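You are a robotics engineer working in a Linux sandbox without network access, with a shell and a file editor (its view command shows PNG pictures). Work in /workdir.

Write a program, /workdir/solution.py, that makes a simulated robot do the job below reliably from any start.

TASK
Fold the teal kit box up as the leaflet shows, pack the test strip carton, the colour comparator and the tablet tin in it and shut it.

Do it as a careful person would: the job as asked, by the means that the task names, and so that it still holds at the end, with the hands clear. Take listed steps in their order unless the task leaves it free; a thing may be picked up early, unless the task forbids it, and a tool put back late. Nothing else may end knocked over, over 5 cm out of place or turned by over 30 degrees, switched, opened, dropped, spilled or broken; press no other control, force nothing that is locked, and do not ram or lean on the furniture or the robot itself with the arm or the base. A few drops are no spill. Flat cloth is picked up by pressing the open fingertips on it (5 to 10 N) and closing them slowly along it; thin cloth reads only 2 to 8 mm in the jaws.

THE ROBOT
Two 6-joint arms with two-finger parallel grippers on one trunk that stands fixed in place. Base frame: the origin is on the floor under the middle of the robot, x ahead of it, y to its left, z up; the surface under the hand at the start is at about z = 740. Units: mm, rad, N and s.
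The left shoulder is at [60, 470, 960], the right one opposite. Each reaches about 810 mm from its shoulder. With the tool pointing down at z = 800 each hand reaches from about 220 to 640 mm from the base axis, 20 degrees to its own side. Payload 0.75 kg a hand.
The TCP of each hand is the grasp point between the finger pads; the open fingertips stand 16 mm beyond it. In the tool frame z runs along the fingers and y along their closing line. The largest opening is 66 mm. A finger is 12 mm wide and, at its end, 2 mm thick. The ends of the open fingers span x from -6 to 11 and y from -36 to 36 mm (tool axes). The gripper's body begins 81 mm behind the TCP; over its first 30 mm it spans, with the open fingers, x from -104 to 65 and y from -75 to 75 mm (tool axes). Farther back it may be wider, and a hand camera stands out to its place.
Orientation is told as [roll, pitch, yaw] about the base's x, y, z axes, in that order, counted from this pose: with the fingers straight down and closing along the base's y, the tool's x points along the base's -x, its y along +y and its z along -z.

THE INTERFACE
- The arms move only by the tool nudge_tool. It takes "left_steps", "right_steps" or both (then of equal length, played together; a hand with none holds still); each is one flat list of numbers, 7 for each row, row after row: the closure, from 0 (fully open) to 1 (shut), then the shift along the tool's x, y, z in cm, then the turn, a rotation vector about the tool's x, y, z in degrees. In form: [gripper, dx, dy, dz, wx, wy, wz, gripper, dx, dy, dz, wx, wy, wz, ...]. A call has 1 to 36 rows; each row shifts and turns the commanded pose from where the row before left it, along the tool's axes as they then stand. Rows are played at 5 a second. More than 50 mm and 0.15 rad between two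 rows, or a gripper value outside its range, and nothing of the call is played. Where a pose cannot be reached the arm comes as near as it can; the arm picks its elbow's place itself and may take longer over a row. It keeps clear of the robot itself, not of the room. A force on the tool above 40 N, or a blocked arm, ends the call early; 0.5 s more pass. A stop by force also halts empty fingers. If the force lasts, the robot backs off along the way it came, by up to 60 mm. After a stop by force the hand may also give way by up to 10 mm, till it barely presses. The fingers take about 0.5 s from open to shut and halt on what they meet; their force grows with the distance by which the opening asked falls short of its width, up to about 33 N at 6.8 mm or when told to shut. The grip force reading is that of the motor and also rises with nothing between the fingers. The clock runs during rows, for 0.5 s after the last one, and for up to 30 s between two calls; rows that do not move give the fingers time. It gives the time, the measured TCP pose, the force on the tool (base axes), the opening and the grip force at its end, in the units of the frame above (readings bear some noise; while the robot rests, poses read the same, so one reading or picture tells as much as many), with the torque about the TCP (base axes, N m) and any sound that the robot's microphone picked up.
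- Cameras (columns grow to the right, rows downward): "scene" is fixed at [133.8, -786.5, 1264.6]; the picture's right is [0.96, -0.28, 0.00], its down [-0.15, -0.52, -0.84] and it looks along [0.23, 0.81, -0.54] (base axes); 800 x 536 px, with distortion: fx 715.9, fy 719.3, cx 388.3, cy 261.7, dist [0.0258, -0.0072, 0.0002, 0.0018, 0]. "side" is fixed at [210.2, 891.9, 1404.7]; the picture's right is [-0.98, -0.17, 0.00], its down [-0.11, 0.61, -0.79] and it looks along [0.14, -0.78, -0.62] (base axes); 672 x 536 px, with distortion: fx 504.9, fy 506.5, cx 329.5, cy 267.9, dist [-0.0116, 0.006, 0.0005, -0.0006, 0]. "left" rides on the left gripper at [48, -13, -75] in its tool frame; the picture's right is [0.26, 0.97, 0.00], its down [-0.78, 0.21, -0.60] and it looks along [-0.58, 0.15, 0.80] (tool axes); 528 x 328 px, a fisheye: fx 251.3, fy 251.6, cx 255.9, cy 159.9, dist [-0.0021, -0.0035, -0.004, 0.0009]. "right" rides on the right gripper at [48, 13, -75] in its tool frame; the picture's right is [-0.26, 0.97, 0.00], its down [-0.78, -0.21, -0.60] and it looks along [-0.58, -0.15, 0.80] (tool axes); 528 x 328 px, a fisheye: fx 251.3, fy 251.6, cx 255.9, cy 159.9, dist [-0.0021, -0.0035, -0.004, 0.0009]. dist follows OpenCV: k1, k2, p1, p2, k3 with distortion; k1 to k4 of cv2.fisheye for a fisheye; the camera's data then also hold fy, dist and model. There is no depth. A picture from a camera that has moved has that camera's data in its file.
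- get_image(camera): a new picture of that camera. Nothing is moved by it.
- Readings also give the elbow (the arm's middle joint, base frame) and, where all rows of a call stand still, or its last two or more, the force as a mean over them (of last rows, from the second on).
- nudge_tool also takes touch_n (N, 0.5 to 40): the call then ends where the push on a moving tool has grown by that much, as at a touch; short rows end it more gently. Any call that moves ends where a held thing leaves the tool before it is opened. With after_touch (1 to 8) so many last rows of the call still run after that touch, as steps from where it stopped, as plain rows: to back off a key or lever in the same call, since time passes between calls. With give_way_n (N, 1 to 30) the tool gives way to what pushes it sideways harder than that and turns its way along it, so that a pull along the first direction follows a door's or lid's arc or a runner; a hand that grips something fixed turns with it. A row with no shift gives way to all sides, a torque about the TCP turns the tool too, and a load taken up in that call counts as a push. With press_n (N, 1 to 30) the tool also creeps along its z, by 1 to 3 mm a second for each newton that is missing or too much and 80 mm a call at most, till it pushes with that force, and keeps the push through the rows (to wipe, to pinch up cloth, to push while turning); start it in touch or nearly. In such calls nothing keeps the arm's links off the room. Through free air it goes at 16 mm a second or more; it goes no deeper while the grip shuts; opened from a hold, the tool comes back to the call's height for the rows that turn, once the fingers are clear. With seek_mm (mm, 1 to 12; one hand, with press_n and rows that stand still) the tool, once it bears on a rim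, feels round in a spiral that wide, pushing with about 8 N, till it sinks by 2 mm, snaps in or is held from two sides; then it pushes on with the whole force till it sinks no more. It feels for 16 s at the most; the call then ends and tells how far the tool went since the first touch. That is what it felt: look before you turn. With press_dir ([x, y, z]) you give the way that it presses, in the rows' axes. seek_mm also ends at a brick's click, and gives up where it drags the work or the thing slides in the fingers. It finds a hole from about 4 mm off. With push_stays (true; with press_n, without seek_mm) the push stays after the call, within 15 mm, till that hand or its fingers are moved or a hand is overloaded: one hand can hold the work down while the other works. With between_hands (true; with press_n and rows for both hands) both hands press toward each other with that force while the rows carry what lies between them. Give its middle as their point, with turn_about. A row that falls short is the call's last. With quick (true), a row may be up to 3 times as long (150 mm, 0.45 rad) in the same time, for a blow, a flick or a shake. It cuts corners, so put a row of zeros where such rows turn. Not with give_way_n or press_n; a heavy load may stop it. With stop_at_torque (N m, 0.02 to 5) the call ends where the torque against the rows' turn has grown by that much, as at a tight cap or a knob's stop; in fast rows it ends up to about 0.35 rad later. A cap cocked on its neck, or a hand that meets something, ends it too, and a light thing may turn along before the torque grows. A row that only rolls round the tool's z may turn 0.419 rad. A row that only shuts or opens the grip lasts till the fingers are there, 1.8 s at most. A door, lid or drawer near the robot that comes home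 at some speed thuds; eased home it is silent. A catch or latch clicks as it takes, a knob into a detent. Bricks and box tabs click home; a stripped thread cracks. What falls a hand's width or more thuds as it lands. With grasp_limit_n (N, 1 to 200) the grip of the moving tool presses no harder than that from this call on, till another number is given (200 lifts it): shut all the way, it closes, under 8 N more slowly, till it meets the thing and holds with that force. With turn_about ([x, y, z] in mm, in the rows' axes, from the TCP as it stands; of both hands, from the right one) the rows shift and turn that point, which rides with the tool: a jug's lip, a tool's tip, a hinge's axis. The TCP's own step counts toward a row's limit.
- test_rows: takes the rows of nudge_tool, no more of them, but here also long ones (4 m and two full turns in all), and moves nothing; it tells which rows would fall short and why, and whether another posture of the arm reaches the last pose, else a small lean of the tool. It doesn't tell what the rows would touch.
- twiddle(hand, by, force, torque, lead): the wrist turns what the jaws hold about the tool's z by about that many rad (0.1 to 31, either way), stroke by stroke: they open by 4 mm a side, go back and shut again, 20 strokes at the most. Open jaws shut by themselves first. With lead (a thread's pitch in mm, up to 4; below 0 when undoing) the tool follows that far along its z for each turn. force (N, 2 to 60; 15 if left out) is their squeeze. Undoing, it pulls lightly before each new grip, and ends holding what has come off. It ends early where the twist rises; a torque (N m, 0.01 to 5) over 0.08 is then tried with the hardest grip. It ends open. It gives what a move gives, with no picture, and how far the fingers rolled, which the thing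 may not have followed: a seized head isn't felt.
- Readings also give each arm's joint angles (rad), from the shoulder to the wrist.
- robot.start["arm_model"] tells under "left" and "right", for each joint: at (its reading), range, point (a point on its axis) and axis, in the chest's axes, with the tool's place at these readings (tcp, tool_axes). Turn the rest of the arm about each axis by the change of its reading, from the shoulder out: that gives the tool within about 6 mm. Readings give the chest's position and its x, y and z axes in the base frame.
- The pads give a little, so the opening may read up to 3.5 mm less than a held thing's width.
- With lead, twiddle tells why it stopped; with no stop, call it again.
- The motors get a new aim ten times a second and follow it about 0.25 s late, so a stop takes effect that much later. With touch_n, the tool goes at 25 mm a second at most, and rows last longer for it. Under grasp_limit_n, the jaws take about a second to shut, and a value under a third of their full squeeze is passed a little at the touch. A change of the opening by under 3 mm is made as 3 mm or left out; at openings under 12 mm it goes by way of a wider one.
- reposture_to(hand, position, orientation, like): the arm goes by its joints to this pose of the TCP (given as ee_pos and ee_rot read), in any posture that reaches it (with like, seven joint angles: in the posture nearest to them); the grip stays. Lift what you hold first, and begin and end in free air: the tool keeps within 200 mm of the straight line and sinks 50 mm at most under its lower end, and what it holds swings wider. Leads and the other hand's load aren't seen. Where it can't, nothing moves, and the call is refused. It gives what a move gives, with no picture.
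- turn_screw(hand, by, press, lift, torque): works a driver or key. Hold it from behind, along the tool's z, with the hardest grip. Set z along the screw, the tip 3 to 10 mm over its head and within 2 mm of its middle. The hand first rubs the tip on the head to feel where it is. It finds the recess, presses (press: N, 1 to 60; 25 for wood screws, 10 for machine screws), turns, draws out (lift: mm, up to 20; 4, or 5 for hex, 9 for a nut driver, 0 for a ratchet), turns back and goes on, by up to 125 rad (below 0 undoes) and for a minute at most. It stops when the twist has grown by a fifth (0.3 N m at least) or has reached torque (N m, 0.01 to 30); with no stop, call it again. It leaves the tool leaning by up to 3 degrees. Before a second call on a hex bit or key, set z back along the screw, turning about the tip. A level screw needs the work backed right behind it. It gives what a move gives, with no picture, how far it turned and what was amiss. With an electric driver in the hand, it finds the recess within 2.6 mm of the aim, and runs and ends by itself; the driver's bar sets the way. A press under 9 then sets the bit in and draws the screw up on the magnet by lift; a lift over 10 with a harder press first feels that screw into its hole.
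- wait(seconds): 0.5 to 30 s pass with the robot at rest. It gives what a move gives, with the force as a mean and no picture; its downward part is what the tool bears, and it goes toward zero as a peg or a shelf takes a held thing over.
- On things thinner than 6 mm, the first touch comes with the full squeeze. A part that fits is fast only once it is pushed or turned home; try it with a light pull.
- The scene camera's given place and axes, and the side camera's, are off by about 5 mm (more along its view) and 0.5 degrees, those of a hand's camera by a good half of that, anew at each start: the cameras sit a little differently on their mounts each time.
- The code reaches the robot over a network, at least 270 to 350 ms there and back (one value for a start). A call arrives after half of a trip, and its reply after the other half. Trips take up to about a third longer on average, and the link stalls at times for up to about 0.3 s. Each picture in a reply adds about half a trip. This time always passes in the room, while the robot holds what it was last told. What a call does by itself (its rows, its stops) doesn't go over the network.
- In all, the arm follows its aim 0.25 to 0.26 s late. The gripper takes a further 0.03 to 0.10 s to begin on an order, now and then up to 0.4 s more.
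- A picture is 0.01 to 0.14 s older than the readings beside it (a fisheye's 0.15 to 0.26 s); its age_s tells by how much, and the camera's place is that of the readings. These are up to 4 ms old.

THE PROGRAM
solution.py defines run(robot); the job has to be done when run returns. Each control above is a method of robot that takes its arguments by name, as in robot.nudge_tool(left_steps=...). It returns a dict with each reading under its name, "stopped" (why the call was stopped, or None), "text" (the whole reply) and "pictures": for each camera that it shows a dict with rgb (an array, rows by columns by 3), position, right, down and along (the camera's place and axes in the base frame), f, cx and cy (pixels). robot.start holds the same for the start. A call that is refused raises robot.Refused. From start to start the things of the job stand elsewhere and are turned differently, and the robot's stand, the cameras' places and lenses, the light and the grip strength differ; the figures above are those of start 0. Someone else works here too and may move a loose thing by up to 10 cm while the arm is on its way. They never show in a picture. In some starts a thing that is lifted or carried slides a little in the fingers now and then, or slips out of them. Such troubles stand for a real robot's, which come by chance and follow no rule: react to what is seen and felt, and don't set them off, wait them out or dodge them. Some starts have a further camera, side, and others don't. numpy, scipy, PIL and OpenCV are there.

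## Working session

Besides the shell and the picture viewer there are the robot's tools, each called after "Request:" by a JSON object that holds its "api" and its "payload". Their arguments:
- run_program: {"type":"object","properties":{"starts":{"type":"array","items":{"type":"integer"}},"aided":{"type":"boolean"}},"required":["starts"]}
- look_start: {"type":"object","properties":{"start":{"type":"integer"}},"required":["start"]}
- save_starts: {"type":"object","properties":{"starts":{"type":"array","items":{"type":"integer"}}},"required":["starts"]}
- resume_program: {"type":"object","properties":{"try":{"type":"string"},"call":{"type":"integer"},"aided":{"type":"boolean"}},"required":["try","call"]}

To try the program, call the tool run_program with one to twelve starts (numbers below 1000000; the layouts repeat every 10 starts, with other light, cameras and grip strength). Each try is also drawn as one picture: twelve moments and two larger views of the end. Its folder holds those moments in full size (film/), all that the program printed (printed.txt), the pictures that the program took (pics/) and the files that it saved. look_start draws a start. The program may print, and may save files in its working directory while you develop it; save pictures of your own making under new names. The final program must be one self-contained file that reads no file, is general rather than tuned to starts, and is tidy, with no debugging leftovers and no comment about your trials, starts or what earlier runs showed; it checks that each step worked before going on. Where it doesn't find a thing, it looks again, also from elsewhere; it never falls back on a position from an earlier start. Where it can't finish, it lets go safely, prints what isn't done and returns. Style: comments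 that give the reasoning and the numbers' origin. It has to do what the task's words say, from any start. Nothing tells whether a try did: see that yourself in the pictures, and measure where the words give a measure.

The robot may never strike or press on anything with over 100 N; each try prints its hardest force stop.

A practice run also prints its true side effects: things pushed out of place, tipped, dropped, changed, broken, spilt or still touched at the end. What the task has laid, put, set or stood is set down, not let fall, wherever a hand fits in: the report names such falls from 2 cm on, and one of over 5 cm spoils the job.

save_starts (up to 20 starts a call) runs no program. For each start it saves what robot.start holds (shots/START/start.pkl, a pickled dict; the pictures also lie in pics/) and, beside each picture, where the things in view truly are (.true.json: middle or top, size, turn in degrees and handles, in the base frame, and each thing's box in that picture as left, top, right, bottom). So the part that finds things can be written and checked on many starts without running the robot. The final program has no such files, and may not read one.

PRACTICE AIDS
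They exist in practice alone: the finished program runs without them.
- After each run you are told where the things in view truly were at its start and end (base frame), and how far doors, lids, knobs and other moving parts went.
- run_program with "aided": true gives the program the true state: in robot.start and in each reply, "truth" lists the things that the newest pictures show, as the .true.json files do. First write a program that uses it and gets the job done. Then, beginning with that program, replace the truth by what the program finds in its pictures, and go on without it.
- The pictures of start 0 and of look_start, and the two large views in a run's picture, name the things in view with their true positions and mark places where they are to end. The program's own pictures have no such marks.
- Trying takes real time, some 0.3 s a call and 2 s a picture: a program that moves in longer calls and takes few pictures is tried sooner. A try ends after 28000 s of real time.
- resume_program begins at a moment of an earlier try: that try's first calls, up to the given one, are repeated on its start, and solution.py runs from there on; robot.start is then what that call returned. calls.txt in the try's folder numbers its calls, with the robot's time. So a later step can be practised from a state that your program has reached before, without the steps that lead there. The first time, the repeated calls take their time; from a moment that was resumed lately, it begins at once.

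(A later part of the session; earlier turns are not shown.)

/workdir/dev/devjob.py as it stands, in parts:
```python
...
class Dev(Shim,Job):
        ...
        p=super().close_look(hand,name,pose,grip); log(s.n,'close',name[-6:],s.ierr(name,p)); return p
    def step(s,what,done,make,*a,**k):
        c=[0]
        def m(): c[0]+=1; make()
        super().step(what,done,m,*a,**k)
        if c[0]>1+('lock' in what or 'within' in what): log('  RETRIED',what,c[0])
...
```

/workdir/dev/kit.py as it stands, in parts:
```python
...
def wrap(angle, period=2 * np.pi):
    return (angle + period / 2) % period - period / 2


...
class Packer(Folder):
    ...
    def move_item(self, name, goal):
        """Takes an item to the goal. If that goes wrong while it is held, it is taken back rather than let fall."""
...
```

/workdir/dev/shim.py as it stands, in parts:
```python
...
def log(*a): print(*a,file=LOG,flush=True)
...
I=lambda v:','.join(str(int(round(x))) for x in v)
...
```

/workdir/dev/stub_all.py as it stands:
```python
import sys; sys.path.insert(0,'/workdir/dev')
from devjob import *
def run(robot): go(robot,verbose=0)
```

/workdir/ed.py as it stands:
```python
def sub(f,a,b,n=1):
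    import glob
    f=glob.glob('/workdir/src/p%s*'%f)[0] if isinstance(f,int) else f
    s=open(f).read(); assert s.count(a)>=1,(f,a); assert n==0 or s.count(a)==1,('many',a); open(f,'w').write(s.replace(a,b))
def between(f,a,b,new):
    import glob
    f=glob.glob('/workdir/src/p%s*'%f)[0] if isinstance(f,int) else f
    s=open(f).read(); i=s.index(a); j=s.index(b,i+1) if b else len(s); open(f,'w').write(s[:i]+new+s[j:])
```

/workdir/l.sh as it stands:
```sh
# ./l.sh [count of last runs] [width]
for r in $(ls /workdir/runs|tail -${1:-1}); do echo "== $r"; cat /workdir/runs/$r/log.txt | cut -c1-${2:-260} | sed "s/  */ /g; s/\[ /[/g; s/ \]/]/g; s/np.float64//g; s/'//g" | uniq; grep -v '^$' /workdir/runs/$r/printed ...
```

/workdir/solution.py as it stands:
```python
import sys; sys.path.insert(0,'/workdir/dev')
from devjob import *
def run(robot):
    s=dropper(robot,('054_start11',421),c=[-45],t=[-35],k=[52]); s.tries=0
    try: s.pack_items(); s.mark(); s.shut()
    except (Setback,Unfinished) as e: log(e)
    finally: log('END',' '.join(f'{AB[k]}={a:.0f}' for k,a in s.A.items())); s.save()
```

```bash
cd /workdir; ./l.sh 1 200
```

```text
== 068_start11
426 close carton -4,-2,-1
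435 DROP at 34,-45,82 lies 44,-46,24 yaw -4 tilt 90
435 LET GO Setback(dropped)
443 survey 379,8,-5 err 1,0,-1 BW=33/34 LID=1/-0
471 search [(carton, 7,-17,-2)]
476 close carton 4,2,-8
480 close carton -1,0,6
484 close carton 0,2,9
489 MOVED teal kit box 6,17,0 to 387,27,741 -6
489 MOVED test strip carton 7,30,0 to 426,-12,764 -4
496 survey 384,25,-6 err 0,0,-1 BW=35/35 LID=-0/-1
524 search [(carton, 4,-16,-1)]
529 close carton 0,1,8
533 close carton 0,1,8
538 MOVED teal kit box 10,26,0 to 397,53,741 -7
538 MOVED test strip carton 10,28,0 to 436,16,764 -5
545 survey 395,51,-7 err 0,0,0 BW=35/36 LID=-1/-1
573 search [(carton, 3,-15,1)]
578 close carton 0,5,5
582 close carton 2,4,9
594 survey 398,57,-6 err 0,0,0 BW=35/36 LID=-1/-1
622 search [(carton, 4,-14,1)]
627 close carton 2,6,9
631 close carton 3,6,8
643 survey 403,66,-6 err 0,0,0 BW=35/36 LID=-1/-1
671 search [(carton, 4,-14,0)]
678 survey 403,66,-6 err 0,0,0 BW=35/36 LID=-1/-1
 RETRIED pack the test strip carton 6
683 close et tin -6,-2,0
691 DROP at -42,-37,82 lies -21,-38,13 yaw 100 tilt 0
691 LET GO Setback(dropped)
699 survey 403,66,-6 err 0,0,0 BW=35/36 LID=-1/-1
727 search [(et tin, -3,-4,0)]
732 close et tin -2,-2,0
737 MOVED tablet tin 9,27,0 to 387,57,753 97
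744 survey 403,66,-6 err 0,0,0 BW=35/36 LID=-1/-1
772 search [(et tin, -2,-3,0)]
777 close et tin -2,-2,0
790 close et tin -3,-1,0
798 survey 402,61,-5 err 0,-1,0 BW=35/36 LID=-1/-1
 RETRIED pack the tablet tin 3
813 survey 363,-4,-44 err 0,0,0 
818 close arator -4,-2,0
827 DROP at -95,52,79 lies -101,62,65 yaw -44 tilt 1
827 LET GO Setback(dropped)
835 survey 364,-4,-44 err 1,0,0 BW=35/36 LID=-1/-1
863 search [(arator, 26,-78,0)]
868 close arator None
868 LET GO Setback(the colour comparator is no longer where it was)
876 survey 364,-4,-44 err 1,0,0 BW=35/36 LID=-1/-1
904 search [(arator, 26,-78,0)]
909 close arator None
909 LET GO Setback(the colour comparator is no longer where it was)
917 survey 364,-4,-44 err 1,0,0 BW=35/36 LID=-1/-1
945 search [(arator, 26,-78,0)]
950 close arator None
950 LET GO Setback(the colour comparator is no longer where it was)
958 survey 364,-4,-44 err 0,0,0 BW=35/36 LID=-1/-1
986 search [(arator, 26,-78,0)]
991 close arator None
991 LET GO Setback(the colour comparator is no longer where it was)
999 survey 364,-4,-44 err 1,0,0 BW=35/36 LID=-1/-1
1027 search [(arator, 26,-78,0)]
1032 close arator None
1032 LET GO Setback(the colour comparator is no longer where it was)
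1040 survey 364,-4,-44 err 1,0,0 BW=35/36 LID=-1/-1
1068 search [(arator, 26,-78,0)]
1073 close arator None
1073 LET GO Setback(the colour comparator is no longer where it was)
1081 survey 364,-4,-44 err 0,0,0 BW=35/36 LID=-1/-1
could not pack the colour comparator
END BW=36 LID=-1 RBE=88 RW=86 LBE=86 LFE=90 LW=87 IW=90 FL=64 RS=89 WT=90 FW=90 LS=89 RFE=90
cpu 63 calls 1081
```

```bash
cd /workdir; python3 - <<'E'
from ed import *
sub('dev/devjob.py',"    def step(s,what,done,make,*a,**k):",'''    def move_item(s,name,goal):
        super().move_item(name,goal); p=s.items[name]
        if p is not None:
            e=np.r_[(p-goal)[:2],np.degrees(wrap(p[2]-goal[2],np.pi))*(name!=TIN)]
            if np.abs(e).max()>4: log(s.n,'PLACED',name[-6:],I(e))
    def step(s,what,done,make,*a,**k):''')
E
cp dev/stub_all.py solution.py
```

```text
(no output)
```

Request:
{"api": "run_program", "payload": {"starts": [30,31,32,33,34,35,36,37,38,39], "aided": true}}

```text
start 30: the program ran to its end; ended at 1619 s after 584 calls; force stops 0; side effects: none; picture: runs/069_start30/film.png
truly, at the start (base frame, mm): teal kit box middle [334.0, 2.0, 741.0], turned -17.0 degrees; test strip carton middle [312.0, -346.0, 750.0], turned 74.0 degrees; teal kit box inside top [334.0, 4.0, 743.0], turned -17.0 degrees; colour comparator middle [425.0, 517.0, 751.0], turned 155.0 degrees; tablet tin middle [423.0, -353.0, 750.0], turned -89.0 degrees; teal kit box back wall middle [365.0, 106.0, 741.0], turned to -0.0 degrees (shut 90.0, open 0.0); teal kit box left back ear middle [243.0, 143.0, 741.0], turned to 0.0 degrees (shut 90.0, open 0.0); teal kit box lid middle [395.0, 204.0, 741.0], turned to 0.0 degrees (shut 90.0, open 0.0); teal kit box left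 lid wing middle [284.0, 242.0, 741.0], turned to 0.0 degrees (shut 90.0, open 0.0); teal kit box left side middle [211.0, 40.0, 741.0], turned to 0.0 degrees (shut 90.0, open 0.0); teal kit box right back ear middle [487.0, 68.0, 741.0], turned to 0.0 degrees (shut 90.0, open 0.0); teal kit box lid flap middle [424.0, 298.0, 741.0], turned to 0.0 degrees (shut 90.0, open 0.0); teal kit box right lid wing middle [509.0, 173.0, 741.0], turned to 0.0 degrees (shut 90.0, open 0.0); teal kit box inner wall middle [284.0, -158.0, 741.0], turned to -0.0 degrees (shut 90.0, open 0.0); teal kit box wall top middle [293.0, -130.0, 741.0], turned to -0.0 degrees (shut 90.0, open 0.0); teal kit box front wall middle [302.0, -101.0, 741.0], turned to -0.0 degrees (shut 90.0, open 0.0)
truly, at the end (base frame, mm): teal kit box middle [361.0, -9.0, 741.0], turned -7.0 degrees; test strip carton middle [394.0, -39.0, 753.0], turned -6.0 degrees; colour comparator middle [405.0, 17.0, 754.0], turned 173.0 degrees; tablet tin middle [308.0, -4.0, 753.0], turned -87.0 degrees; teal kit box wall top middle [352.0, -87.0, 794.0], turned to 91.1 degrees (shut 90.0, open 0.0); teal kit box lid flap middle [353.0, -79.0, 773.0], turned to 86.4 degrees (shut 90.0, open 0.0); teal kit box front wall middle [352.0, -90.0, 768.0], turned to 89.5 degrees (shut 90.0, open 0.0); teal kit box inner wall middle [352.0, -83.0, 768.0], turned to 89.4 degrees (shut 90.0, open 0.0); teal kit box back wall middle [371.0, 73.0, 768.0], turned to 87.6 degrees (shut 90.0, open 0.0); teal kit box right front ear middle [424.0, -95.0, 768.0], turned to 89.6 degrees (shut 90.0, open 0.0); teal kit box left back ear middle [298.0, 78.0, 768.0], turned to 89.5 degrees (shut 90.0, open 0.0); teal kit box lid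 middle [362.0, -2.0, 795.0], turned to 92.1 degrees (shut 90.0, open 0.0); teal kit box left front ear middle [280.0, -78.0, 768.0], turned to 89.6 degrees (shut 90.0, open 0.0); teal kit box left lid wing middle [264.0, 6.0, 774.0], turned to 88.0 degrees (shut 90.0, open 0.0); teal kit box right lid wing middle [459.0, -16.0, 774.0], turned to 88.0 degrees (shut 90.0, open 0.0); teal kit box right side middle [462.0, -20.0, 768.0], turned to 89.4 degrees (shut 90.0, open 0.0)
truly, parts that move: teal kit box back wall turns from 90 (shut) to 0 (open) degrees: -0 at the start, -0.1 to 90.5 on the way, 87.6 at the end; teal kit box left back ear turns from 90 (shut) to 0 (open) degrees: 0 at the start, -3.1 to 147.2 on the way, 89.5 at the end; teal kit box lid turns from 90 (shut) to 0 (open) degrees: 0 at the start, -11.1 to 92.1 on the way, 92.1 at the end; teal kit box left lid wing turns from 90 (shut) to 0 (open) degrees: 0 at the start, -0.2 to 147 on the way, 88 at the end; teal kit box left side turns from 90 (shut) to 0 (open) degrees: 0 at the start, 0 to 136.1 on the way, 89.4 at the end; teal kit box right back ear turns from 90 (shut) to 0 (open) degrees: 0 at the start, -1 to 148.1 on the way, 89.5 at the end; teal kit box lid flap turns from 90 (shut) to 0 (open) degrees: 0 at the start, -24.5 to 111.3 on the way, 86.4 at the end; teal kit box right lid wing turns from 90 (shut) to 0 (open) degrees: 0 at the start, 0 to 146 on the way, 88 at the end

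start 31: the program ran to its end; ended at 1623 s after 589 calls; force stops 0; side effects: none; picture: runs/069_start31/film.png
truly, at the start (base frame, mm): teal kit box middle [410.0, -64.0, 741.0], turned 30.0 degrees; test strip carton middle [358.0, -438.0, 750.0], turned 83.0 degrees; teal kit box inside top [409.0, -62.0, 743.0], turned 30.0 degrees; colour comparator middle [447.0, 292.0, 751.0], turned -91.0 degrees; tablet tin middle [485.0, -324.0, 750.0], turned 111.0 degrees; teal kit box back wall middle [355.0, 30.0, 741.0], turned to -0.0 degrees (shut 90.0, open 0.0); teal kit box lid middle [303.0, 119.0, 741.0], turned to -0.0 degrees (shut 90.0, open 0.0); teal kit box right back ear middle [466.0, 94.0, 741.0], turned to 0.0 degrees (shut 90.0, open 0.0); teal kit box left front ear middle [354.0, -221.0, 741.0], turned to -0.0 degrees (shut 90.0, open 0.0); teal kit box left back ear middle [245.0, -36.0, 741.0], turned to 0.0 degrees (shut 90.0, open 0.0); teal kit box right lid wing middle [402.0, 181.0, 741.0], turned to 0.0 degrees (shut 90.0, open 0.0); teal kit box left lid wing middle [200.0, 62.0, 741.0], turned to 0.0 degrees (shut 90.0, open 0.0); teal kit box right side middle [520.0, 1.0, 741.0], turned to 0.0 degrees (shut 90.0, open 0.0); teal kit box left side middle [299.0, -129.0, 741.0], turned to 0.0 degrees (shut 90.0, open 0.0); teal kit box lid flap middle [253.0, 203.0, 741.0], turned to 0.0 degrees (shut 90.0, open 0.0); teal kit box wall top middle [480.0, -183.0, 741.0], turned to -0.0 degrees (shut 90.0, open 0.0)
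truly, at the end (base frame, mm): teal kit box middle [370.0, -3.0, 741.0], turned -5.0 degrees; test strip carton middle [410.0, -33.0, 753.0], turned -5.0 degrees; teal kit box inside top [370.0, -2.0, 743.0], turned -5.0 degrees; colour comparator middle [406.0, 26.0, 754.0], turned -6.0 degrees; tablet tin middle [315.0, 0.0, 753.0], turned 114.0 degrees; teal kit box wall top middle [363.0, -81.0, 794.0], turned to 91.2 degrees (shut 90.0, open 0.0); teal kit box lid flap middle [364.0, -74.0, 773.0], turned to 86.6 degrees (shut 90.0, open 0.0); teal kit box front wall middle [363.0, -85.0, 768.0], turned to 89.5 degrees (shut 90.0, open 0.0); teal kit box inner wall middle [363.0, -78.0, 768.0], turned to 88.9 degrees (shut 90.0, open 0.0); teal kit box back wall middle [377.0, 79.0, 768.0], turned to 87.6 degrees (shut 90.0, open 0.0); teal kit box right front ear middle [435.0, -88.0, 768.0], turned to 89.6 degrees (shut 90.0, open 0.0); teal kit box left back ear middle [304.0, 81.0, 768.0], turned to 89.4 degrees (shut 90.0, open 0.0); teal kit box left front ear middle [291.0, -75.0, 768.0], turned to 89.6 degrees (shut 90.0, open 0.0); teal kit box lid middle [370.0, 4.0, 795.0], turned to 92.2 degrees (shut 90.0, open 0.0); teal kit box right back ear middle [449.0, 69.0, 768.0], turned to 89.4 degrees (shut 90.0, open 0.0); teal kit box left lid wing middle [273.0, 9.0, 774.0], turned to 87.9 degrees (shut 90.0, open 0.0)
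truly, parts that move: teal kit box back wall turns from 90 (shut) to 0 (open) degrees: -0 at the start, -0 to 90.5 on the way, 87.6 at the end; teal kit box lid turns from 90 (shut) to 0 (open) degrees: -0 at the start, -7.9 to 92.2 on the way, 92.2 at the end; teal kit box right back ear turns from 90 (shut) to 0 (open) degrees: 0 at the start, -1 to 148.5 on the way, 89.4 at the end; teal kit box left front ear turns from 90 (shut) to 0 (open) degrees: -0 at the start, -2.6 to 148.4 on the way, 89.6 at the end; teal kit box left back ear turns from 90 (shut) to 0 (open) degrees: 0 at the start, -2.5 to 145.3 on the way, 89.4 at the end; teal kit box right lid wing turns from 90 (shut) to 0 (open) degrees: 0 at the start, 0 to 149.9 on the way, 88.5 at the end; teal kit box left lid wing turns from 90 (shut) to 0 (open) degrees: 0 at the start, -0.2 to 146.9 on the way, 87.9 at the end; teal kit box right side turns from 90 (shut) to 0 (open) degrees: 0 at the start, 0 to 134.8 on the way, 89.3 at the end

start 32: the program ran to its end; ended at 1810 s after 676 calls; force stops 0; side effects: none; picture: runs/069_start32/film.png
truly, at the start (base frame, mm): teal kit box middle [346.0, -6.0, 741.0], turned 5.0 degrees; test strip carton middle [358.0, -247.0, 750.0], turned -178.0 degrees; teal kit box inside top [346.0, -4.0, 743.0], turned 5.0 degrees; colour comparator middle [433.0, 404.0, 751.0], turned 116.0 degrees; tablet tin middle [469.0, -274.0, 750.0], turned 74.0 degrees; teal kit box wall top middle [358.0, -144.0, 741.0], turned to -0.0 degrees (shut 90.0, open 0.0); teal kit box front wall middle [355.0, -114.0, 741.0], turned to -0.0 degrees (shut 90.0, open 0.0); teal kit box inner wall middle [360.0, -173.0, 741.0], turned to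 -0.0 degrees (shut 90.0, open 0.0); teal kit box left front ear middle [227.0, -124.0, 741.0], turned to -0.0 degrees (shut 90.0, open 0.0); teal kit box back wall middle [337.0, 102.0, 741.0], turned to -0.0 degrees (shut 90.0, open 0.0); teal kit box right front ear middle [483.0, -103.0, 741.0], turned to -0.0 degrees (shut 90.0, open 0.0); teal kit box lid middle [328.0, 204.0, 741.0], turned to 0.0 degrees (shut 90.0, open 0.0); teal kit box left side middle [218.0, -17.0, 741.0], turned to 0.0 degrees (shut 90.0, open 0.0); teal kit box right back ear middle [465.0, 112.0, 741.0], turned to 0.0 degrees (shut 90.0, open 0.0); teal kit box left back ear middle [209.0, 90.0, 741.0], turned to 0.0 degrees (shut 90.0, open 0.0); teal kit box right lid wing middle [445.0, 218.0, 741.0], turned to 0.0 degrees (shut 90.0, open 0.0)
truly, at the end (base frame, mm): teal kit box middle [372.0, -4.0, 741.0], turned -5.0 degrees; test strip carton middle [401.0, -34.0, 753.0], turned 176.0 degrees; teal kit box inside top [373.0, -3.0, 743.0], turned -5.0 degrees; colour comparator middle [413.0, 25.0, 754.0], turned 175.0 degrees; tablet tin middle [321.0, -3.0, 753.0], turned 76.0 degrees; teal kit box wall top middle [366.0, -83.0, 794.0], turned to 92.2 degrees (shut 90.0, open 0.0); teal kit box lid flap middle [366.0, -75.0, 773.0], turned to 86.4 degrees (shut 90.0, open 0.0); teal kit box front wall middle [365.0, -86.0, 768.0], turned to 89.5 degrees (shut 90.0, open 0.0); teal kit box back wall middle [379.0, 78.0, 768.0], turned to 87.6 degrees (shut 90.0, open 0.0); teal kit box inner wall middle [366.0, -79.0, 768.0], turned to 88.2 degrees (shut 90.0, open 0.0); teal kit box right front ear middle [438.0, -89.0, 768.0], turned to 89.6 degrees (shut 90.0, open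 0.0); teal kit box left back ear middle [307.0, 80.0, 768.0], turned to 89.5 degrees (shut 90.0, open 0.0); teal kit box lid middle [373.0, 3.0, 795.0], turned to 92.1 degrees (shut 90.0, open 0.0); teal kit box left front ear middle [294.0, -76.0, 768.0], turned to 89.6 degrees (shut 90.0, open 0.0); teal kit box right back ear middle [451.0, 68.0, 768.0], turned to 89.5 degrees (shut 90.0, open 0.0); teal kit box left lid wing middle [275.0, 8.0, 774.0], turned to 88.0 degrees (shut 90.0, open 0.0)
truly, parts that move: teal kit box wall top turns from 90 (shut) to 0 (open) degrees: -0 at the start, -0 to 109.5 on the way, 92.2 at the end; teal kit box front wall turns from 90 (shut) to 0 (open) degrees: -0 at the start, -0.1 to 90.8 on the way, 89.5 at the end; teal kit box inner wall turns from 90 (shut) to 0 (open) degrees: -0 at the start, -0 to 109.3 on the way, 88.2 at the end; teal kit box left front ear turns from 90 (shut) to 0 (open) degrees: -0 at the start, -3.6 to 147.1 on the way, 89.6 at the end; teal kit box back wall turns from 90 (shut) to 0 (open) degrees: -0 at the start, -0.1 to 90.5 on the way, 87.6 at the end; teal kit box right front ear turns from 90 (shut) to 0 (open) degrees: -0 at the start, -0.6 to 148.8 on the way, 89.6 at the end; teal kit box lid turns from 90 (shut) to 0 (open) degrees: 0 at the start, -9.1 to 92.1 on the way, 92.1 at the end; teal kit box left side turns from 90 (shut) to 0 (open) degrees: 0 at the start, 0 to 136.4 on the way, 89.5 at the end

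start 33: the program ran to its end; ended at 1769 s after 665 calls; force stops 0; side effects: none; picture: runs/069_start33/film.png
truly, at the start (base frame, mm): teal kit box middle [451.0, 79.0, 741.0], turned 11.0 degrees; test strip carton middle [594.0, -320.0, 750.0], turned -121.0 degrees; teal kit box inside top [451.0, 81.0, 743.0], turned 11.0 degrees; colour comparator middle [417.0, 489.0, 751.0], turned -21.0 degrees; tablet tin middle [535.0, -223.0, 750.0], turned -105.0 degrees; teal kit box left front ear middle [347.0, -52.0, 741.0], turned to -0.0 degrees (shut 90.0, open 0.0); teal kit box left side middle [326.0, 54.0, 741.0], turned to 0.0 degrees (shut 90.0, open 0.0); teal kit box wall top middle [479.0, -57.0, 741.0], turned to -0.0 degrees (shut 90.0, open 0.0); teal kit box front wall middle [473.0, -27.0, 741.0], turned to -0.0 degrees (shut 90.0, open 0.0); teal kit box inner wall middle [484.0, -85.0, 741.0], turned to -0.0 degrees (shut 90.0, open 0.0); teal kit box left back ear middle [305.0, 159.0, 741.0], turned to 0.0 degrees (shut 90.0, open 0.0); teal kit box left lid wing middle [294.0, 266.0, 741.0], turned to 0.0 degrees (shut 90.0, open 0.0); teal kit box back wall middle [430.0, 185.0, 741.0], turned to -0.0 degrees (shut 90.0, open 0.0); teal kit box right front ear middle [598.0, -1.0, 741.0], turned to -0.0 degrees (shut 90.0, open 0.0); teal kit box lid middle [410.0, 286.0, 741.0], turned to 0.0 degrees (shut 90.0, open 0.0); teal kit box right side middle [577.0, 104.0, 741.0], turned to 0.0 degrees (shut 90.0, open 0.0)
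truly, at the end (base frame, mm): teal kit box middle [363.0, -5.0, 741.0], turned -7.0 degrees; test strip carton middle [392.0, -34.0, 753.0], turned 174.0 degrees; teal kit box inside top [363.0, -3.0, 743.0], turned -7.0 degrees; colour comparator middle [404.0, 25.0, 754.0], turned -7.0 degrees; tablet tin middle [313.0, 0.0, 753.0], turned -103.0 degrees; teal kit box wall top middle [354.0, -83.0, 794.0], turned to 91.0 degrees (shut 90.0, open 0.0); teal kit box back wall middle [372.0, 77.0, 768.0], turned to 87.6 degrees (shut 90.0, open 0.0); teal kit box lid flap middle [355.0, -75.0, 773.0], turned to 86.4 degrees (shut 90.0, open 0.0); teal kit box front wall middle [354.0, -86.0, 768.0], turned to 89.5 degrees (shut 90.0, open 0.0); teal kit box inner wall middle [354.0, -79.0, 768.0], turned to 89.4 degrees (shut 90.0, open 0.0); teal kit box left back ear middle [300.0, 81.0, 768.0], turned to 89.4 degrees (shut 90.0, open 0.0); teal kit box right front ear middle [426.0, -91.0, 768.0], turned to 89.6 degrees (shut 90.0, open 0.0); teal kit box lid middle [364.0, 2.0, 795.0], turned to 92.1 degrees (shut 90.0, open 0.0); teal kit box right back ear middle [444.0, 65.0, 768.0], turned to 89.4 degrees (shut 90.0, open 0.0); teal kit box left front ear middle [282.0, -74.0, 768.0], turned to 89.6 degrees (shut 90.0, open 0.0); teal kit box left lid wing middle [266.0, 10.0, 775.0], turned to 88.3 degrees (shut 90.0, open 0.0)
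truly, parts that move: teal kit box left front ear turns from 90 (shut) to 0 (open) degrees: -0 at the start, -0.7 to 148.1 on the way, 89.6 at the end; teal kit box left side turns from 90 (shut) to 0 (open) degrees: 0 at the start, 0 to 134.5 on the way, 89.3 at the end; teal kit box wall top turns from 90 (shut) to 0 (open) degrees: -0 at the start, -0 to 109.6 on the way, 91 at the end; teal kit box front wall turns from 90 (shut) to 0 (open) degrees: -0 at the start, -0 to 90.3 on the way, 89.5 at the end; teal kit box inner wall turns from 90 (shut) to 0 (open) degrees: -0 at the start, -1.3 to 109.7 on the way, 89.4 at the end; teal kit box left back ear turns from 90 (shut) to 0 (open) degrees: 0 at the start, -0.7 to 147 on the way, 89.4 at the end; teal kit box left lid wing turns from 90 (shut) to 0 (open) degrees: 0 at the start, 0 to 149.2 on the way, 88.3 at the end; teal kit box back wall turns from 90 (shut) to 0 (open) degrees: -0 at the start, -0.4 to 90.5 on the way, 87.6 at the end

start 34: the program ran to its end; ended at 1652 s after 611 calls; force stops 0; side effects: none; picture: runs/069_start34/film.png
truly, at the start (base frame, mm): teal kit box middle [376.0, -27.0, 741.0], turned -6.0 degrees; test strip carton middle [318.0, -272.0, 750.0], turned -11.0 degrees; teal kit box inside top [376.0, -26.0, 743.0], turned -6.0 degrees; colour comparator middle [326.0, 389.0, 751.0], turned 124.0 degrees; tablet tin middle [527.0, -296.0, 750.0], turned 23.0 degrees; teal kit box back wall middle [387.0, 80.0, 741.0], turned to -0.0 degrees (shut 90.0, open 0.0); teal kit box lid middle [397.0, 183.0, 741.0], turned to 0.0 degrees (shut 90.0, open 0.0); teal kit box right lid wing middle [514.0, 174.0, 741.0], turned to 0.0 degrees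 (shut 90.0, open 0.0); teal kit box right back ear middle [514.0, 67.0, 741.0], turned to 0.0 degrees (shut 90.0, open 0.0); teal kit box left lid wing middle [280.0, 198.0, 741.0], turned to 0.0 degrees (shut 90.0, open 0.0); teal kit box left back ear middle [259.0, 92.0, 741.0], turned to 0.0 degrees (shut 90.0, open 0.0); teal kit box lid flap middle [407.0, 281.0, 741.0], turned to 0.0 degrees (shut 90.0, open 0.0); teal kit box inner wall middle [359.0, -194.0, 741.0], turned to -0.0 degrees (shut 90.0, open 0.0); teal kit box wall top middle [362.0, -165.0, 741.0], turned to -0.0 degrees (shut 90.0, open 0.0); teal kit box front wall middle [365.0, -135.0, 741.0], turned to -0.0 degrees (shut 90.0, open 0.0); teal kit box right side middle [503.0, -40.0, 741.0], turned to 0.0 degrees (shut 90.0, open 0.0)
truly, at the end (base frame, mm): teal kit box middle [365.0, 1.0, 741.0], turned -7.0 degrees; test strip carton middle [396.0, -27.0, 753.0], turned -7.0 degrees; teal kit box inside top [366.0, 3.0, 743.0], turned -7.0 degrees; colour comparator middle [405.0, 30.0, 754.0], turned 173.0 degrees; tablet tin middle [312.0, 11.0, 753.0], turned 23.0 degrees; teal kit box wall top middle [356.0, -77.0, 795.0], turned to 89.6 degrees (shut 90.0, open 0.0); teal kit box lid flap middle [357.0, -69.0, 773.0], turned to 86.3 degrees (shut 90.0, open 0.0); teal kit box front wall middle [356.0, -80.0, 768.0], turned to 89.5 degrees (shut 90.0, open 0.0); teal kit box back wall middle [375.0, 83.0, 768.0], turned to 87.6 degrees (shut 90.0, open 0.0); teal kit box inner wall middle [356.0, -73.0, 768.0], turned to 90.8 degrees (shut 90.0, open 0.0); teal kit box left back ear middle [303.0, 88.0, 768.0], turned to 89.5 degrees (shut 90.0, open 0.0); teal kit box right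 front ear middle [428.0, -85.0, 768.0], turned to 89.6 degrees (shut 90.0, open 0.0); teal kit box lid middle [366.0, 8.0, 795.0], turned to 92.1 degrees (shut 90.0, open 0.0); teal kit box left front ear middle [284.0, -68.0, 768.0], turned to 89.6 degrees (shut 90.0, open 0.0); teal kit box right back ear middle [447.0, 70.0, 768.0], turned to 89.4 degrees (shut 90.0, open 0.0); teal kit box left lid wing middle [269.0, 17.0, 774.0], turned to 88.2 degrees (shut 90.0, open 0.0)
truly, parts that move: teal kit box back wall turns from 90 (shut) to 0 (open) degrees: -0 at the start, -1.1 to 90.5 on the way, 87.6 at the end; teal kit box lid turns from 90 (shut) to 0 (open) degrees: 0 at the start, -8 to 92.1 on the way, 92.1 at the end; teal kit box right lid wing turns from 90 (shut) to 0 (open) degrees: 0 at the start, 0 to 146 on the way, 87.9 at the end; teal kit box right back ear turns from 90 (shut) to 0 (open) degrees: 0 at the start, -1.2 to 149.4 on the way, 89.4 at the end; teal kit box left lid wing turns from 90 (shut) to 0 (open) degrees: 0 at the start, 0 to 148.9 on the way, 88.2 at the end; teal kit box left back ear turns from 90 (shut) to 0 (open) degrees: 0 at the start, -4.2 to 149.4 on the way, 89.5 at the end; teal kit box lid flap turns from 90 (shut) to 0 (open) degrees: 0 at the start, -24 to 110.3 on the way, 86.3 at the end; teal kit box inner wall turns from 90 (shut) to 0 (open) degrees: -0 at the start, -0 to 109.1 on the way, 90.8 at the end

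start 35: the program ran to its end; ended at 1648 s after 602 calls; force stops 0; side effects: none; picture: runs/069_start35/film.png
truly, at the start (base frame, mm): teal kit box middle [428.0, 2.0, 741.0], turned 22.0 degrees; test strip carton middle [418.0, -370.0, 750.0], turned 155.0 degrees; teal kit box inside top [428.0, 4.0, 743.0], turned 22.0 degrees; colour comparator middle [411.0, 429.0, 751.0], turned 11.0 degrees; tablet tin middle [570.0, -250.0, 750.0], turned 2.0 degrees; teal kit box lid middle [348.0, 198.0, 741.0], turned to -0.0 degrees (shut 90.0, open 0.0); teal kit box left lid wing middle [238.0, 156.0, 741.0], turned to 0.0 degrees (shut 90.0, open 0.0); teal kit box back wall middle [387.0, 102.0, 741.0], turned to -0.0 degrees (shut 90.0, open 0.0); teal kit box left back ear middle [269.0, 53.0, 741.0], turned to 0.0 degrees (shut 90.0, open 0.0); teal kit box left front ear middle [351.0, -146.0, 741.0], turned to -0.0 degrees (shut 90.0, open 0.0); teal kit box lid flap middle [311.0, 289.0, 741.0], turned to 0.0 degrees (shut 90.0, open 0.0); teal kit box right lid wing middle [455.0, 245.0, 741.0], turned to 0.0 degrees (shut 90.0, open 0.0); teal kit box left side middle [310.0, -47.0, 741.0], turned to 0.0 degrees (shut 90.0, open 0.0); teal kit box right back ear middle [506.0, 150.0, 741.0], turned to 0.0 degrees (shut 90.0, open 0.0); teal kit box front wall middle [470.0, -98.0, 741.0], turned to -0.0 degrees (shut 90.0, open 0.0); teal kit box wall top middle [481.0, -126.0, 741.0], turned to -0.0 degrees (shut 90.0, open 0.0)
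truly, at the end (base frame, mm): teal kit box middle [361.0, -1.0, 741.0], turned -6.0 degrees; test strip carton middle [396.0, -31.0, 753.0], turned 175.0 degrees; teal kit box inside top [361.0, 0.0, 743.0], turned -6.0 degrees; colour comparator middle [396.0, 28.0, 754.0], turned -7.0 degrees; tablet tin middle [309.0, 8.0, 753.0], turned 3.0 degrees; teal kit box wall top middle [354.0, -79.0, 794.0], turned to 90.8 degrees (shut 90.0, open 0.0); teal kit box lid flap middle [354.0, -71.0, 773.0], turned to 87.6 degrees (shut 90.0, open 0.0); teal kit box front wall middle [353.0, -83.0, 768.0], turned to 89.5 degrees (shut 90.0, open 0.0); teal kit box inner wall middle [354.0, -76.0, 768.0], turned to 88.4 degrees (shut 90.0, open 0.0); teal kit box back wall middle [369.0, 81.0, 768.0], turned to 87.6 degrees (shut 90.0, open 0.0); teal kit box right front ear middle [426.0, -86.0, 768.0], turned to 89.6 degrees (shut 90.0, open 0.0); teal kit box left back ear middle [297.0, 84.0, 768.0], turned to 89.5 degrees (shut 90.0, open 0.0); teal kit box lid middle [362.0, 6.0, 795.0], turned to 92.0 degrees (shut 90.0, open 0.0); teal kit box left front ear middle [282.0, -72.0, 768.0], turned to 89.6 degrees (shut 90.0, open 0.0); teal kit box right back ear middle [441.0, 70.0, 768.0], turned to 89.5 degrees (shut 90.0, open 0.0); teal kit box left lid wing middle [264.0, 12.0, 775.0], turned to 88.4 degrees (shut 90.0, open 0.0)
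truly, parts that move: teal kit box lid turns from 90 (shut) to 0 (open) degrees: -0 at the start, -7.2 to 92.1 on the way, 92 at the end; teal kit box left lid wing turns from 90 (shut) to 0 (open) degrees: 0 at the start, 0 to 149.7 on the way, 88.4 at the end; teal kit box back wall turns from 90 (shut) to 0 (open) degrees: -0 at the start, -1 to 90.5 on the way, 87.6 at the end; teal kit box left back ear turns from 90 (shut) to 0 (open) degrees: 0 at the start, -4.2 to 149.2 on the way, 89.5 at the end; teal kit box left front ear turns from 90 (shut) to 0 (open) degrees: -0 at the start, -4.2 to 146.4 on the way, 89.6 at the end; teal kit box lid flap turns from 90 (shut) to 0 (open) degrees: 0 at the start, -23.9 to 114 on the way, 87.6 at the end; teal kit box right lid wing turns from 90 (shut) to 0 (open) degrees: 0 at the start, 0 to 149.7 on the way, 88.4 at the end; teal kit box left side turns from 90 (shut) to 0 (open) degrees: 0 at the start, 0 to 136.7 on the way, 89.4 at the end

start 36: the program ran to its end; ended at 1811 s after 696 calls; force stops 1, the hardest at 40 N; side effects: none; picture: runs/069_start36/film.png
truly, at the start (base frame, mm): teal kit box middle [410.0, 38.0, 741.0], turned 9.0 degrees; test strip carton middle [412.0, -226.0, 750.0], turned -16.0 degrees; teal kit box inside top [409.0, 40.0, 743.0], turned 9.0 degrees; colour comparator middle [421.0, 496.0, 751.0], turned -142.0 degrees; tablet tin middle [292.0, -171.0, 750.0], turned -179.0 degrees; teal kit box left front ear middle [300.0, -88.0, 741.0], turned to -0.0 degrees (shut 90.0, open 0.0); teal kit box front wall middle [426.0, -69.0, 741.0], turned to -0.0 degrees (shut 90.0, open 0.0); teal kit box wall top middle [431.0, -98.0, 741.0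], turned to -0.0 degrees (shut 90.0, open 0.0); teal kit box inner wall middle [435.0, -127.0, 741.0], turned to -0.0 degrees (shut 90.0, open 0.0); teal kit box left side middle [283.0, 18.0, 741.0], turned to 0.0 degrees (shut 90.0, open 0.0); teal kit box left back ear middle [267.0, 125.0, 741.0], turned to 0.0 degrees (shut 90.0, open 0.0); teal kit box left lid wing middle [261.0, 232.0, 741.0], turned to 0.0 degrees (shut 90.0, open 0.0); teal kit box back wall middle [393.0, 145.0, 741.0], turned to -0.0 degrees (shut 90.0, open 0.0); teal kit box lid middle [377.0, 247.0, 741.0], turned to 0.0 degrees (shut 90.0, open 0.0); teal kit box right front ear middle [553.0, -49.0, 741.0], turned to -0.0 degrees (shut 90.0, open 0.0); teal kit box right side middle [536.0, 58.0, 741.0], turned to 0.0 degrees (shut 90.0, open 0.0)
truly, at the end (base frame, mm): teal kit box middle [364.0, -8.0, 741.0], turned -8.0 degrees; test strip carton middle [397.0, -39.0, 753.0], turned -9.0 degrees; teal kit box inside top [365.0, -6.0, 743.0], turned -8.0 degrees; colour comparator middle [403.0, 22.0, 754.0], turned 171.0 degrees; tablet tin middle [316.0, 4.0, 753.0], turned -178.0 degrees; teal kit box wall top middle [354.0, -86.0, 795.0], turned to 86.3 degrees (shut 90.0, open 0.0); teal kit box back wall middle [375.0, 74.0, 768.0], turned to 87.7 degrees (shut 90.0, open 0.0); teal kit box front wall middle [354.0, -89.0, 768.0], turned to 89.5 degrees (shut 90.0, open 0.0); teal kit box inner wall middle [355.0, -82.0, 769.0], turned to 92.9 degrees (shut 90.0, open 0.0); teal kit box lid flap middle [355.0, -77.0, 767.0], turned to 85.7 degrees (shut 90.0, open 0.0); teal kit box right front ear middle [426.0, -95.0, 768.0], turned to 89.6 degrees (shut 90.0, open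 0.0); teal kit box left back ear middle [303.0, 79.0, 768.0], turned to 89.6 degrees (shut 90.0, open 0.0); teal kit box lid middle [365.0, -1.0, 792.0], turned to 94.1 degrees (shut 90.0, open 0.0); teal kit box right back ear middle [446.0, 60.0, 768.0], turned to 89.6 degrees (shut 90.0, open 0.0); teal kit box left front ear middle [282.0, -76.0, 768.0], turned to 89.6 degrees (shut 90.0, open 0.0); teal kit box right lid wing middle [462.0, -16.0, 771.0], turned to 88.0 degrees (shut 90.0, open 0.0)
truly, parts that move: teal kit box left front ear turns from 90 (shut) to 0 (open) degrees: -0 at the start, -3.3 to 146.4 on the way, 89.6 at the end; teal kit box front wall turns from 90 (shut) to 0 (open) degrees: -0 at the start, -0.1 to 91.1 on the way, 89.5 at the end; teal kit box wall top turns from 90 (shut) to 0 (open) degrees: -0 at the start, -0 to 102.7 on the way, 86.3 at the end; teal kit box inner wall turns from 90 (shut) to 0 (open) degrees: -0 at the start, -0 to 109.7 on the way, 92.9 at the end; teal kit box left side turns from 90 (shut) to 0 (open) degrees: 0 at the start, 0 to 136.2 on the way, 89.6 at the end; teal kit box left back ear turns from 90 (shut) to 0 (open) degrees: 0 at the start, -3.3 to 146.6 on the way, 89.6 at the end; teal kit box left lid wing turns from 90 (shut) to 0 (open) degrees: 0 at the start, 0 to 149 on the way, 88.3 at the end; teal kit box back wall turns from 90 (shut) to 0 (open) degrees: -0 at the start, -1.6 to 90.5 on the way, 87.7 at the end

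start 37: the program ran to its end; ended at 1678 s after 624 calls; force stops 0; side effects: none; picture: runs/069_start37/film.png
truly, at the start (base frame, mm): teal kit box middle [390.0, -102.0, 741.0], turned -8.0 degrees; test strip carton middle [604.0, -270.0, 750.0], turned 143.0 degrees; teal kit box inside top [390.0, -100.0, 743.0], turned -8.0 degrees; colour comparator middle [507.0, 349.0, 751.0], turned -95.0 degrees; tablet tin middle [379.0, -441.0, 750.0], turned -24.0 degrees; teal kit box left back ear middle [278.0, 23.0, 741.0], turned to 0.0 degrees (shut 90.0, open 0.0); teal kit box back wall middle [405.0, 5.0, 741.0], turned to -0.0 degrees (shut 90.0, open 0.0); teal kit box left lid wing middle [304.0, 127.0, 741.0], turned to 0.0 degrees (shut 90.0, open 0.0); teal kit box lid middle [420.0, 107.0, 741.0], turned to 0.0 degrees (shut 90.0, open 0.0); teal kit box left side middle [263.0, -84.0, 741.0], turned to 0.0 degrees (shut 90.0, open 0.0); teal kit box lid flap middle [434.0, 205.0, 741.0], turned to 0.0 degrees (shut 90.0, open 0.0); teal kit box right lid wing middle [537.0, 94.0, 741.0], turned to 0.0 degrees (shut 90.0, open 0.0); teal kit box right back ear middle [532.0, -14.0, 741.0], turned to 0.0 degrees (shut 90.0, open 0.0); teal kit box inner wall middle [366.0, -268.0, 741.0], turned to -0.0 degrees (shut 90.0, open 0.0); teal kit box right side middle [516.0, -120.0, 741.0], turned to 0.0 degrees (shut 90.0, open 0.0); teal kit box wall top middle [370.0, -239.0, 741.0], turned to -0.0 degrees (shut 90.0, open 0.0)
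truly, at the end (base frame, mm): teal kit box middle [359.0, -5.0, 741.0], turned -6.0 degrees; test strip carton middle [391.0, -35.0, 753.0], turned 173.0 degrees; teal kit box inside top [359.0, -4.0, 743.0], turned -6.0 degrees; colour comparator middle [396.0, 23.0, 754.0], turned -6.0 degrees; tablet tin middle [311.0, -3.0, 753.0], turned -19.0 degrees; teal kit box wall top middle [351.0, -83.0, 795.0], turned to 89.9 degrees (shut 90.0, open 0.0); teal kit box lid flap middle [352.0, -76.0, 773.0], turned to 86.4 degrees (shut 90.0, open 0.0); teal kit box front wall middle [351.0, -87.0, 768.0], turned to 89.5 degrees (shut 90.0, open 0.0); teal kit box inner wall middle [351.0, -80.0, 768.0], turned to 90.5 degrees (shut 90.0, open 0.0); teal kit box back wall middle [367.0, 77.0, 768.0], turned to 87.6 degrees (shut 90.0, open 0.0); teal kit box right front ear middle [423.0, -90.0, 768.0], turned to 89.6 degrees (shut 90.0, open 0.0); teal kit box left back ear middle [294.0, 80.0, 768.0], turned to 89.4 degrees (shut 90.0, open 0.0); teal kit box lid middle [360.0, 2.0, 795.0], turned to 92.0 degrees (shut 90.0, open 0.0); teal kit box left front ear middle [279.0, -76.0, 768.0], turned to 89.6 degrees (shut 90.0, open 0.0); teal kit box right back ear middle [439.0, 66.0, 768.0], turned to 89.4 degrees (shut 90.0, open 0.0); teal kit box right lid wing middle [457.0, -11.0, 775.0], turned to 87.9 degrees (shut 90.0, open 0.0)
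truly, parts that move: teal kit box left back ear turns from 90 (shut) to 0 (open) degrees: 0 at the start, -2.6 to 143.2 on the way, 89.4 at the end; teal kit box back wall turns from 90 (shut) to 0 (open) degrees: -0 at the start, -0.7 to 90.5 on the way, 87.6 at the end; teal kit box left lid wing turns from 90 (shut) to 0 (open) degrees: 0 at the start, -0.1 to 146.9 on the way, 87.9 at the end; teal kit box lid turns from 90 (shut) to 0 (open) degrees: 0 at the start, -8.7 to 92 on the way, 92 at the end; teal kit box left side turns from 90 (shut) to 0 (open) degrees: 0 at the start, 0 to 135.8 on the way, 89.3 at the end; teal kit box lid flap turns from 90 (shut) to 0 (open) degrees: 0 at the start, -24.2 to 116.3 on the way, 86.4 at the end; teal kit box right lid wing turns from 90 (shut) to 0 (open) degrees: 0 at the start, 0 to 146 on the way, 87.9 at the end; teal kit box right back ear turns from 90 (shut) to 0 (open) degrees: 0 at the start, -1 to 148.8 on the way, 89.4 at the end

start 38: the program ran to its end; ended at 1597 s after 584 calls; force stops 0; side effects: none; picture: runs/069_start38/film.png
truly, at the start (base frame, mm): teal kit box middle [429.0, -91.0, 741.0], turned -1.0 degrees; test strip carton middle [409.0, -470.0, 750.0], turned -64.0 degrees; teal kit box inside top [429.0, -89.0, 743.0], turned -1.0 degrees; colour comparator middle [606.0, 281.0, 751.0], turned 107.0 degrees; tablet tin middle [365.0, -339.0, 750.0], turned 180.0 degrees; teal kit box inner wall middle [426.0, -258.0, 741.0], turned to -0.0 degrees (shut 90.0, open 0.0); teal kit box wall top middle [426.0, -229.0, 741.0], turned to -0.0 degrees (shut 90.0, open 0.0); teal kit box left back ear middle [304.0, 20.0, 741.0], turned to 0.0 degrees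 (shut 90.0, open 0.0); teal kit box front wall middle [427.0, -199.0, 741.0], turned to -0.0 degrees (shut 90.0, open 0.0); teal kit box left side middle [301.0, -88.0, 741.0], turned to 0.0 degrees (shut 90.0, open 0.0); teal kit box left lid wing middle [317.0, 126.0, 741.0], turned to 0.0 degrees (shut 90.0, open 0.0); teal kit box left front ear middle [299.0, -195.0, 741.0], turned to -0.0 degrees (shut 90.0, open 0.0); teal kit box back wall middle [432.0, 18.0, 741.0], turned to -0.0 degrees (shut 90.0, open 0.0); teal kit box right front ear middle [555.0, -201.0, 741.0], turned to -0.0 degrees (shut 90.0, open 0.0); teal kit box lid middle [434.0, 121.0, 741.0], turned to 0.0 degrees (shut 90.0, open 0.0); teal kit box lid flap middle [436.0, 219.0, 741.0], turned to 0.0 degrees (shut 90.0, open 0.0)
truly, at the end (base frame, mm): teal kit box middle [368.0, -7.0, 741.0], turned -6.0 degrees; test strip carton middle [398.0, -36.0, 753.0], turned -7.0 degrees; teal kit box inside top [368.0, -6.0, 743.0], turned -6.0 degrees; colour comparator middle [408.0, 21.0, 754.0], turned 173.0 degrees; tablet tin middle [312.0, -1.0, 753.0], turned -178.0 degrees; teal kit box wall top middle [359.0, -85.0, 794.0], turned to 91.0 degrees (shut 90.0, open 0.0); teal kit box lid flap middle [360.0, -78.0, 773.0], turned to 86.4 degrees (shut 90.0, open 0.0); teal kit box front wall middle [359.0, -89.0, 768.0], turned to 89.5 degrees (shut 90.0, open 0.0); teal kit box inner wall middle [360.0, -82.0, 768.0], turned to 89.4 degrees (shut 90.0, open 0.0); teal kit box back wall middle [377.0, 75.0, 768.0], turned to 87.6 degrees (shut 90.0, open 0.0); teal kit box left back ear middle [305.0, 79.0, 768.0], turned to 89.4 degrees (shut 90.0, open 0.0); teal kit box lid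 middle [369.0, 0.0, 795.0], turned to 92.1 degrees (shut 90.0, open 0.0); teal kit box left front ear middle [287.0, -77.0, 768.0], turned to 89.6 degrees (shut 90.0, open 0.0); teal kit box right back ear middle [449.0, 62.0, 768.0], turned to 89.4 degrees (shut 90.0, open 0.0); teal kit box right lid wing middle [466.0, -15.0, 774.0], turned to 87.9 degrees (shut 90.0, open 0.0); teal kit box left lid wing middle [271.0, 7.0, 774.0], turned to 87.9 degrees (shut 90.0, open 0.0)
truly, parts that move: teal kit box inner wall turns from 90 (shut) to 0 (open) degrees: -0 at the start, -0.1 to 109.5 on the way, 89.4 at the end; teal kit box wall top turns from 90 (shut) to 0 (open) degrees: -0 at the start, -0 to 108.8 on the way, 91 at the end; teal kit box left back ear turns from 90 (shut) to 0 (open) degrees: 0 at the start, -3.6 to 145.1 on the way, 89.4 at the end; teal kit box front wall turns from 90 (shut) to 0 (open) degrees: -0 at the start, -0 to 90.4 on the way, 89.5 at the end; teal kit box left side turns from 90 (shut) to 0 (open) degrees: 0 at the start, 0 to 136.4 on the way, 89.3 at the end; teal kit box left lid wing turns from 90 (shut) to 0 (open) degrees: 0 at the start, 0 to 146.8 on the way, 87.9 at the end; teal kit box left front ear turns from 90 (shut) to 0 (open) degrees: -0 at the start, -3.6 to 149.2 on the way, 89.6 at the end; teal kit box back wall turns from 90 (shut) to 0 (open) degrees: -0 at the start, -1.5 to 90.5 on the way, 87.6 at the end

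start 39: the program ran to its end; ended at 1541 s after 573 calls; force stops 0; side effects: none; picture: runs/069_start39/film.png
truly, at the start (base frame, mm): teal kit box middle [438.0, -37.0, 741.0], turned -8.0 degrees; test strip carton middle [481.0, -373.0, 750.0], turned 58.0 degrees; teal kit box inside top [439.0, -35.0, 743.0], turned -8.0 degrees; colour comparator middle [329.0, 403.0, 751.0], turned -85.0 degrees; tablet tin middle [360.0, -394.0, 750.0], turned -110.0 degrees; teal kit box left back ear middle [326.0, 86.0, 741.0], turned to 0.0 degrees (shut 90.0, open 0.0); teal kit box left lid wing middle [350.0, 191.0, 741.0], turned to 0.0 degrees (shut 90.0, open 0.0); teal kit box back wall middle [453.0, 70.0, 741.0], turned to -0.0 degrees (shut 90.0, open 0.0); teal kit box left side middle [311.0, -20.0, 741.0], turned to 0.0 degrees (shut 90.0, open 0.0); teal kit box lid middle [466.0, 172.0, 741.0], turned to 0.0 degrees (shut 90.0, open 0.0); teal kit box inner wall middle [417.0, -203.0, 741.0], turned to -0.0 degrees (shut 90.0, open 0.0); teal kit box wall top middle [420.0, -174.0, 741.0], turned to -0.0 degrees (shut 90.0, open 0.0); teal kit box lid flap middle [479.0, 270.0, 741.0], turned to 0.0 degrees (shut 90.0, open 0.0); teal kit box left front ear middle [297.0, -127.0, 741.0], turned to -0.0 degrees (shut 90.0, open 0.0); teal kit box front wall middle [424.0, -145.0, 741.0], turned to -0.0 degrees (shut 90.0, open 0.0); teal kit box right back ear middle [579.0, 53.0, 741.0], turned to 0.0 degrees (shut 90.0, open 0.0)
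truly, at the end (base frame, mm): teal kit box middle [367.0, -5.0, 741.0], turned -6.0 degrees; test strip carton middle [400.0, -34.0, 753.0], turned -5.0 degrees; teal kit box inside top [367.0, -3.0, 743.0], turned -6.0 degrees; colour comparator middle [408.0, 24.0, 754.0], turned -5.0 degrees; teal kit box wall top middle [360.0, -83.0, 794.0], turned to 90.5 degrees (shut 90.0, open 0.0); teal kit box lid flap middle [360.0, -75.0, 773.0], turned to 86.3 degrees (shut 90.0, open 0.0); teal kit box front wall middle [359.0, -86.0, 768.0], turned to 89.5 degrees (shut 90.0, open 0.0); teal kit box inner wall middle [360.0, -80.0, 768.0], turned to 89.9 degrees (shut 90.0, open 0.0); teal kit box back wall middle [375.0, 78.0, 768.0], turned to 87.6 degrees (shut 90.0, open 0.0); teal kit box right front ear middle [432.0, -90.0, 768.0], turned to 89.6 degrees (shut 90.0, open 0.0); teal kit box left back ear middle [303.0, 80.0, 768.0], turned to 89.4 degrees (shut 90.0, open 0.0); teal kit box lid middle [368.0, 2.0, 795.0], turned to 92.1 degrees (shut 90.0, open 0.0); teal kit box left front ear middle [287.0, -76.0, 768.0], turned to 89.6 degrees (shut 90.0, open 0.0); teal kit box right back ear middle [447.0, 66.0, 768.0], turned to 89.4 degrees (shut 90.0, open 0.0); teal kit box right lid wing middle [465.0, -10.0, 774.0], turned to 87.9 degrees (shut 90.0, open 0.0); teal kit box left lid wing middle [270.0, 8.0, 774.0], turned to 88.5 degrees (shut 90.0, open 0.0)
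truly, parts that move: teal kit box left back ear turns from 90 (shut) to 0 (open) degrees: 0 at the start, -0.6 to 145.9 on the way, 89.4 at the end; teal kit box left lid wing turns from 90 (shut) to 0 (open) degrees: 0 at the start, 0 to 149.8 on the way, 88.5 at the end; teal kit box back wall turns from 90 (shut) to 0 (open) degrees: -0 at the start, -0.1 to 90.5 on the way, 87.6 at the end; teal kit box left side turns from 90 (shut) to 0 (open) degrees: 0 at the start, 0 to 134.5 on the way, 89.3 at the end; teal kit box lid turns from 90 (shut) to 0 (open) degrees: 0 at the start, -7.6 to 92.1 on the way, 92.1 at the end; teal kit box inner wall turns from 90 (shut) to 0 (open) degrees: -0 at the start, -3.5 to 109.9 on the way, 89.9 at the end; teal kit box wall top turns from 90 (shut) to 0 (open) degrees: -0 at the start, -0 to 106.1 on the way, 90.5 at the end; teal kit box lid flap turns from 90 (shut) to 0 (open) degrees: 0 at the start, -23.7 to 107.1 on the way, 86.3 at the end
```

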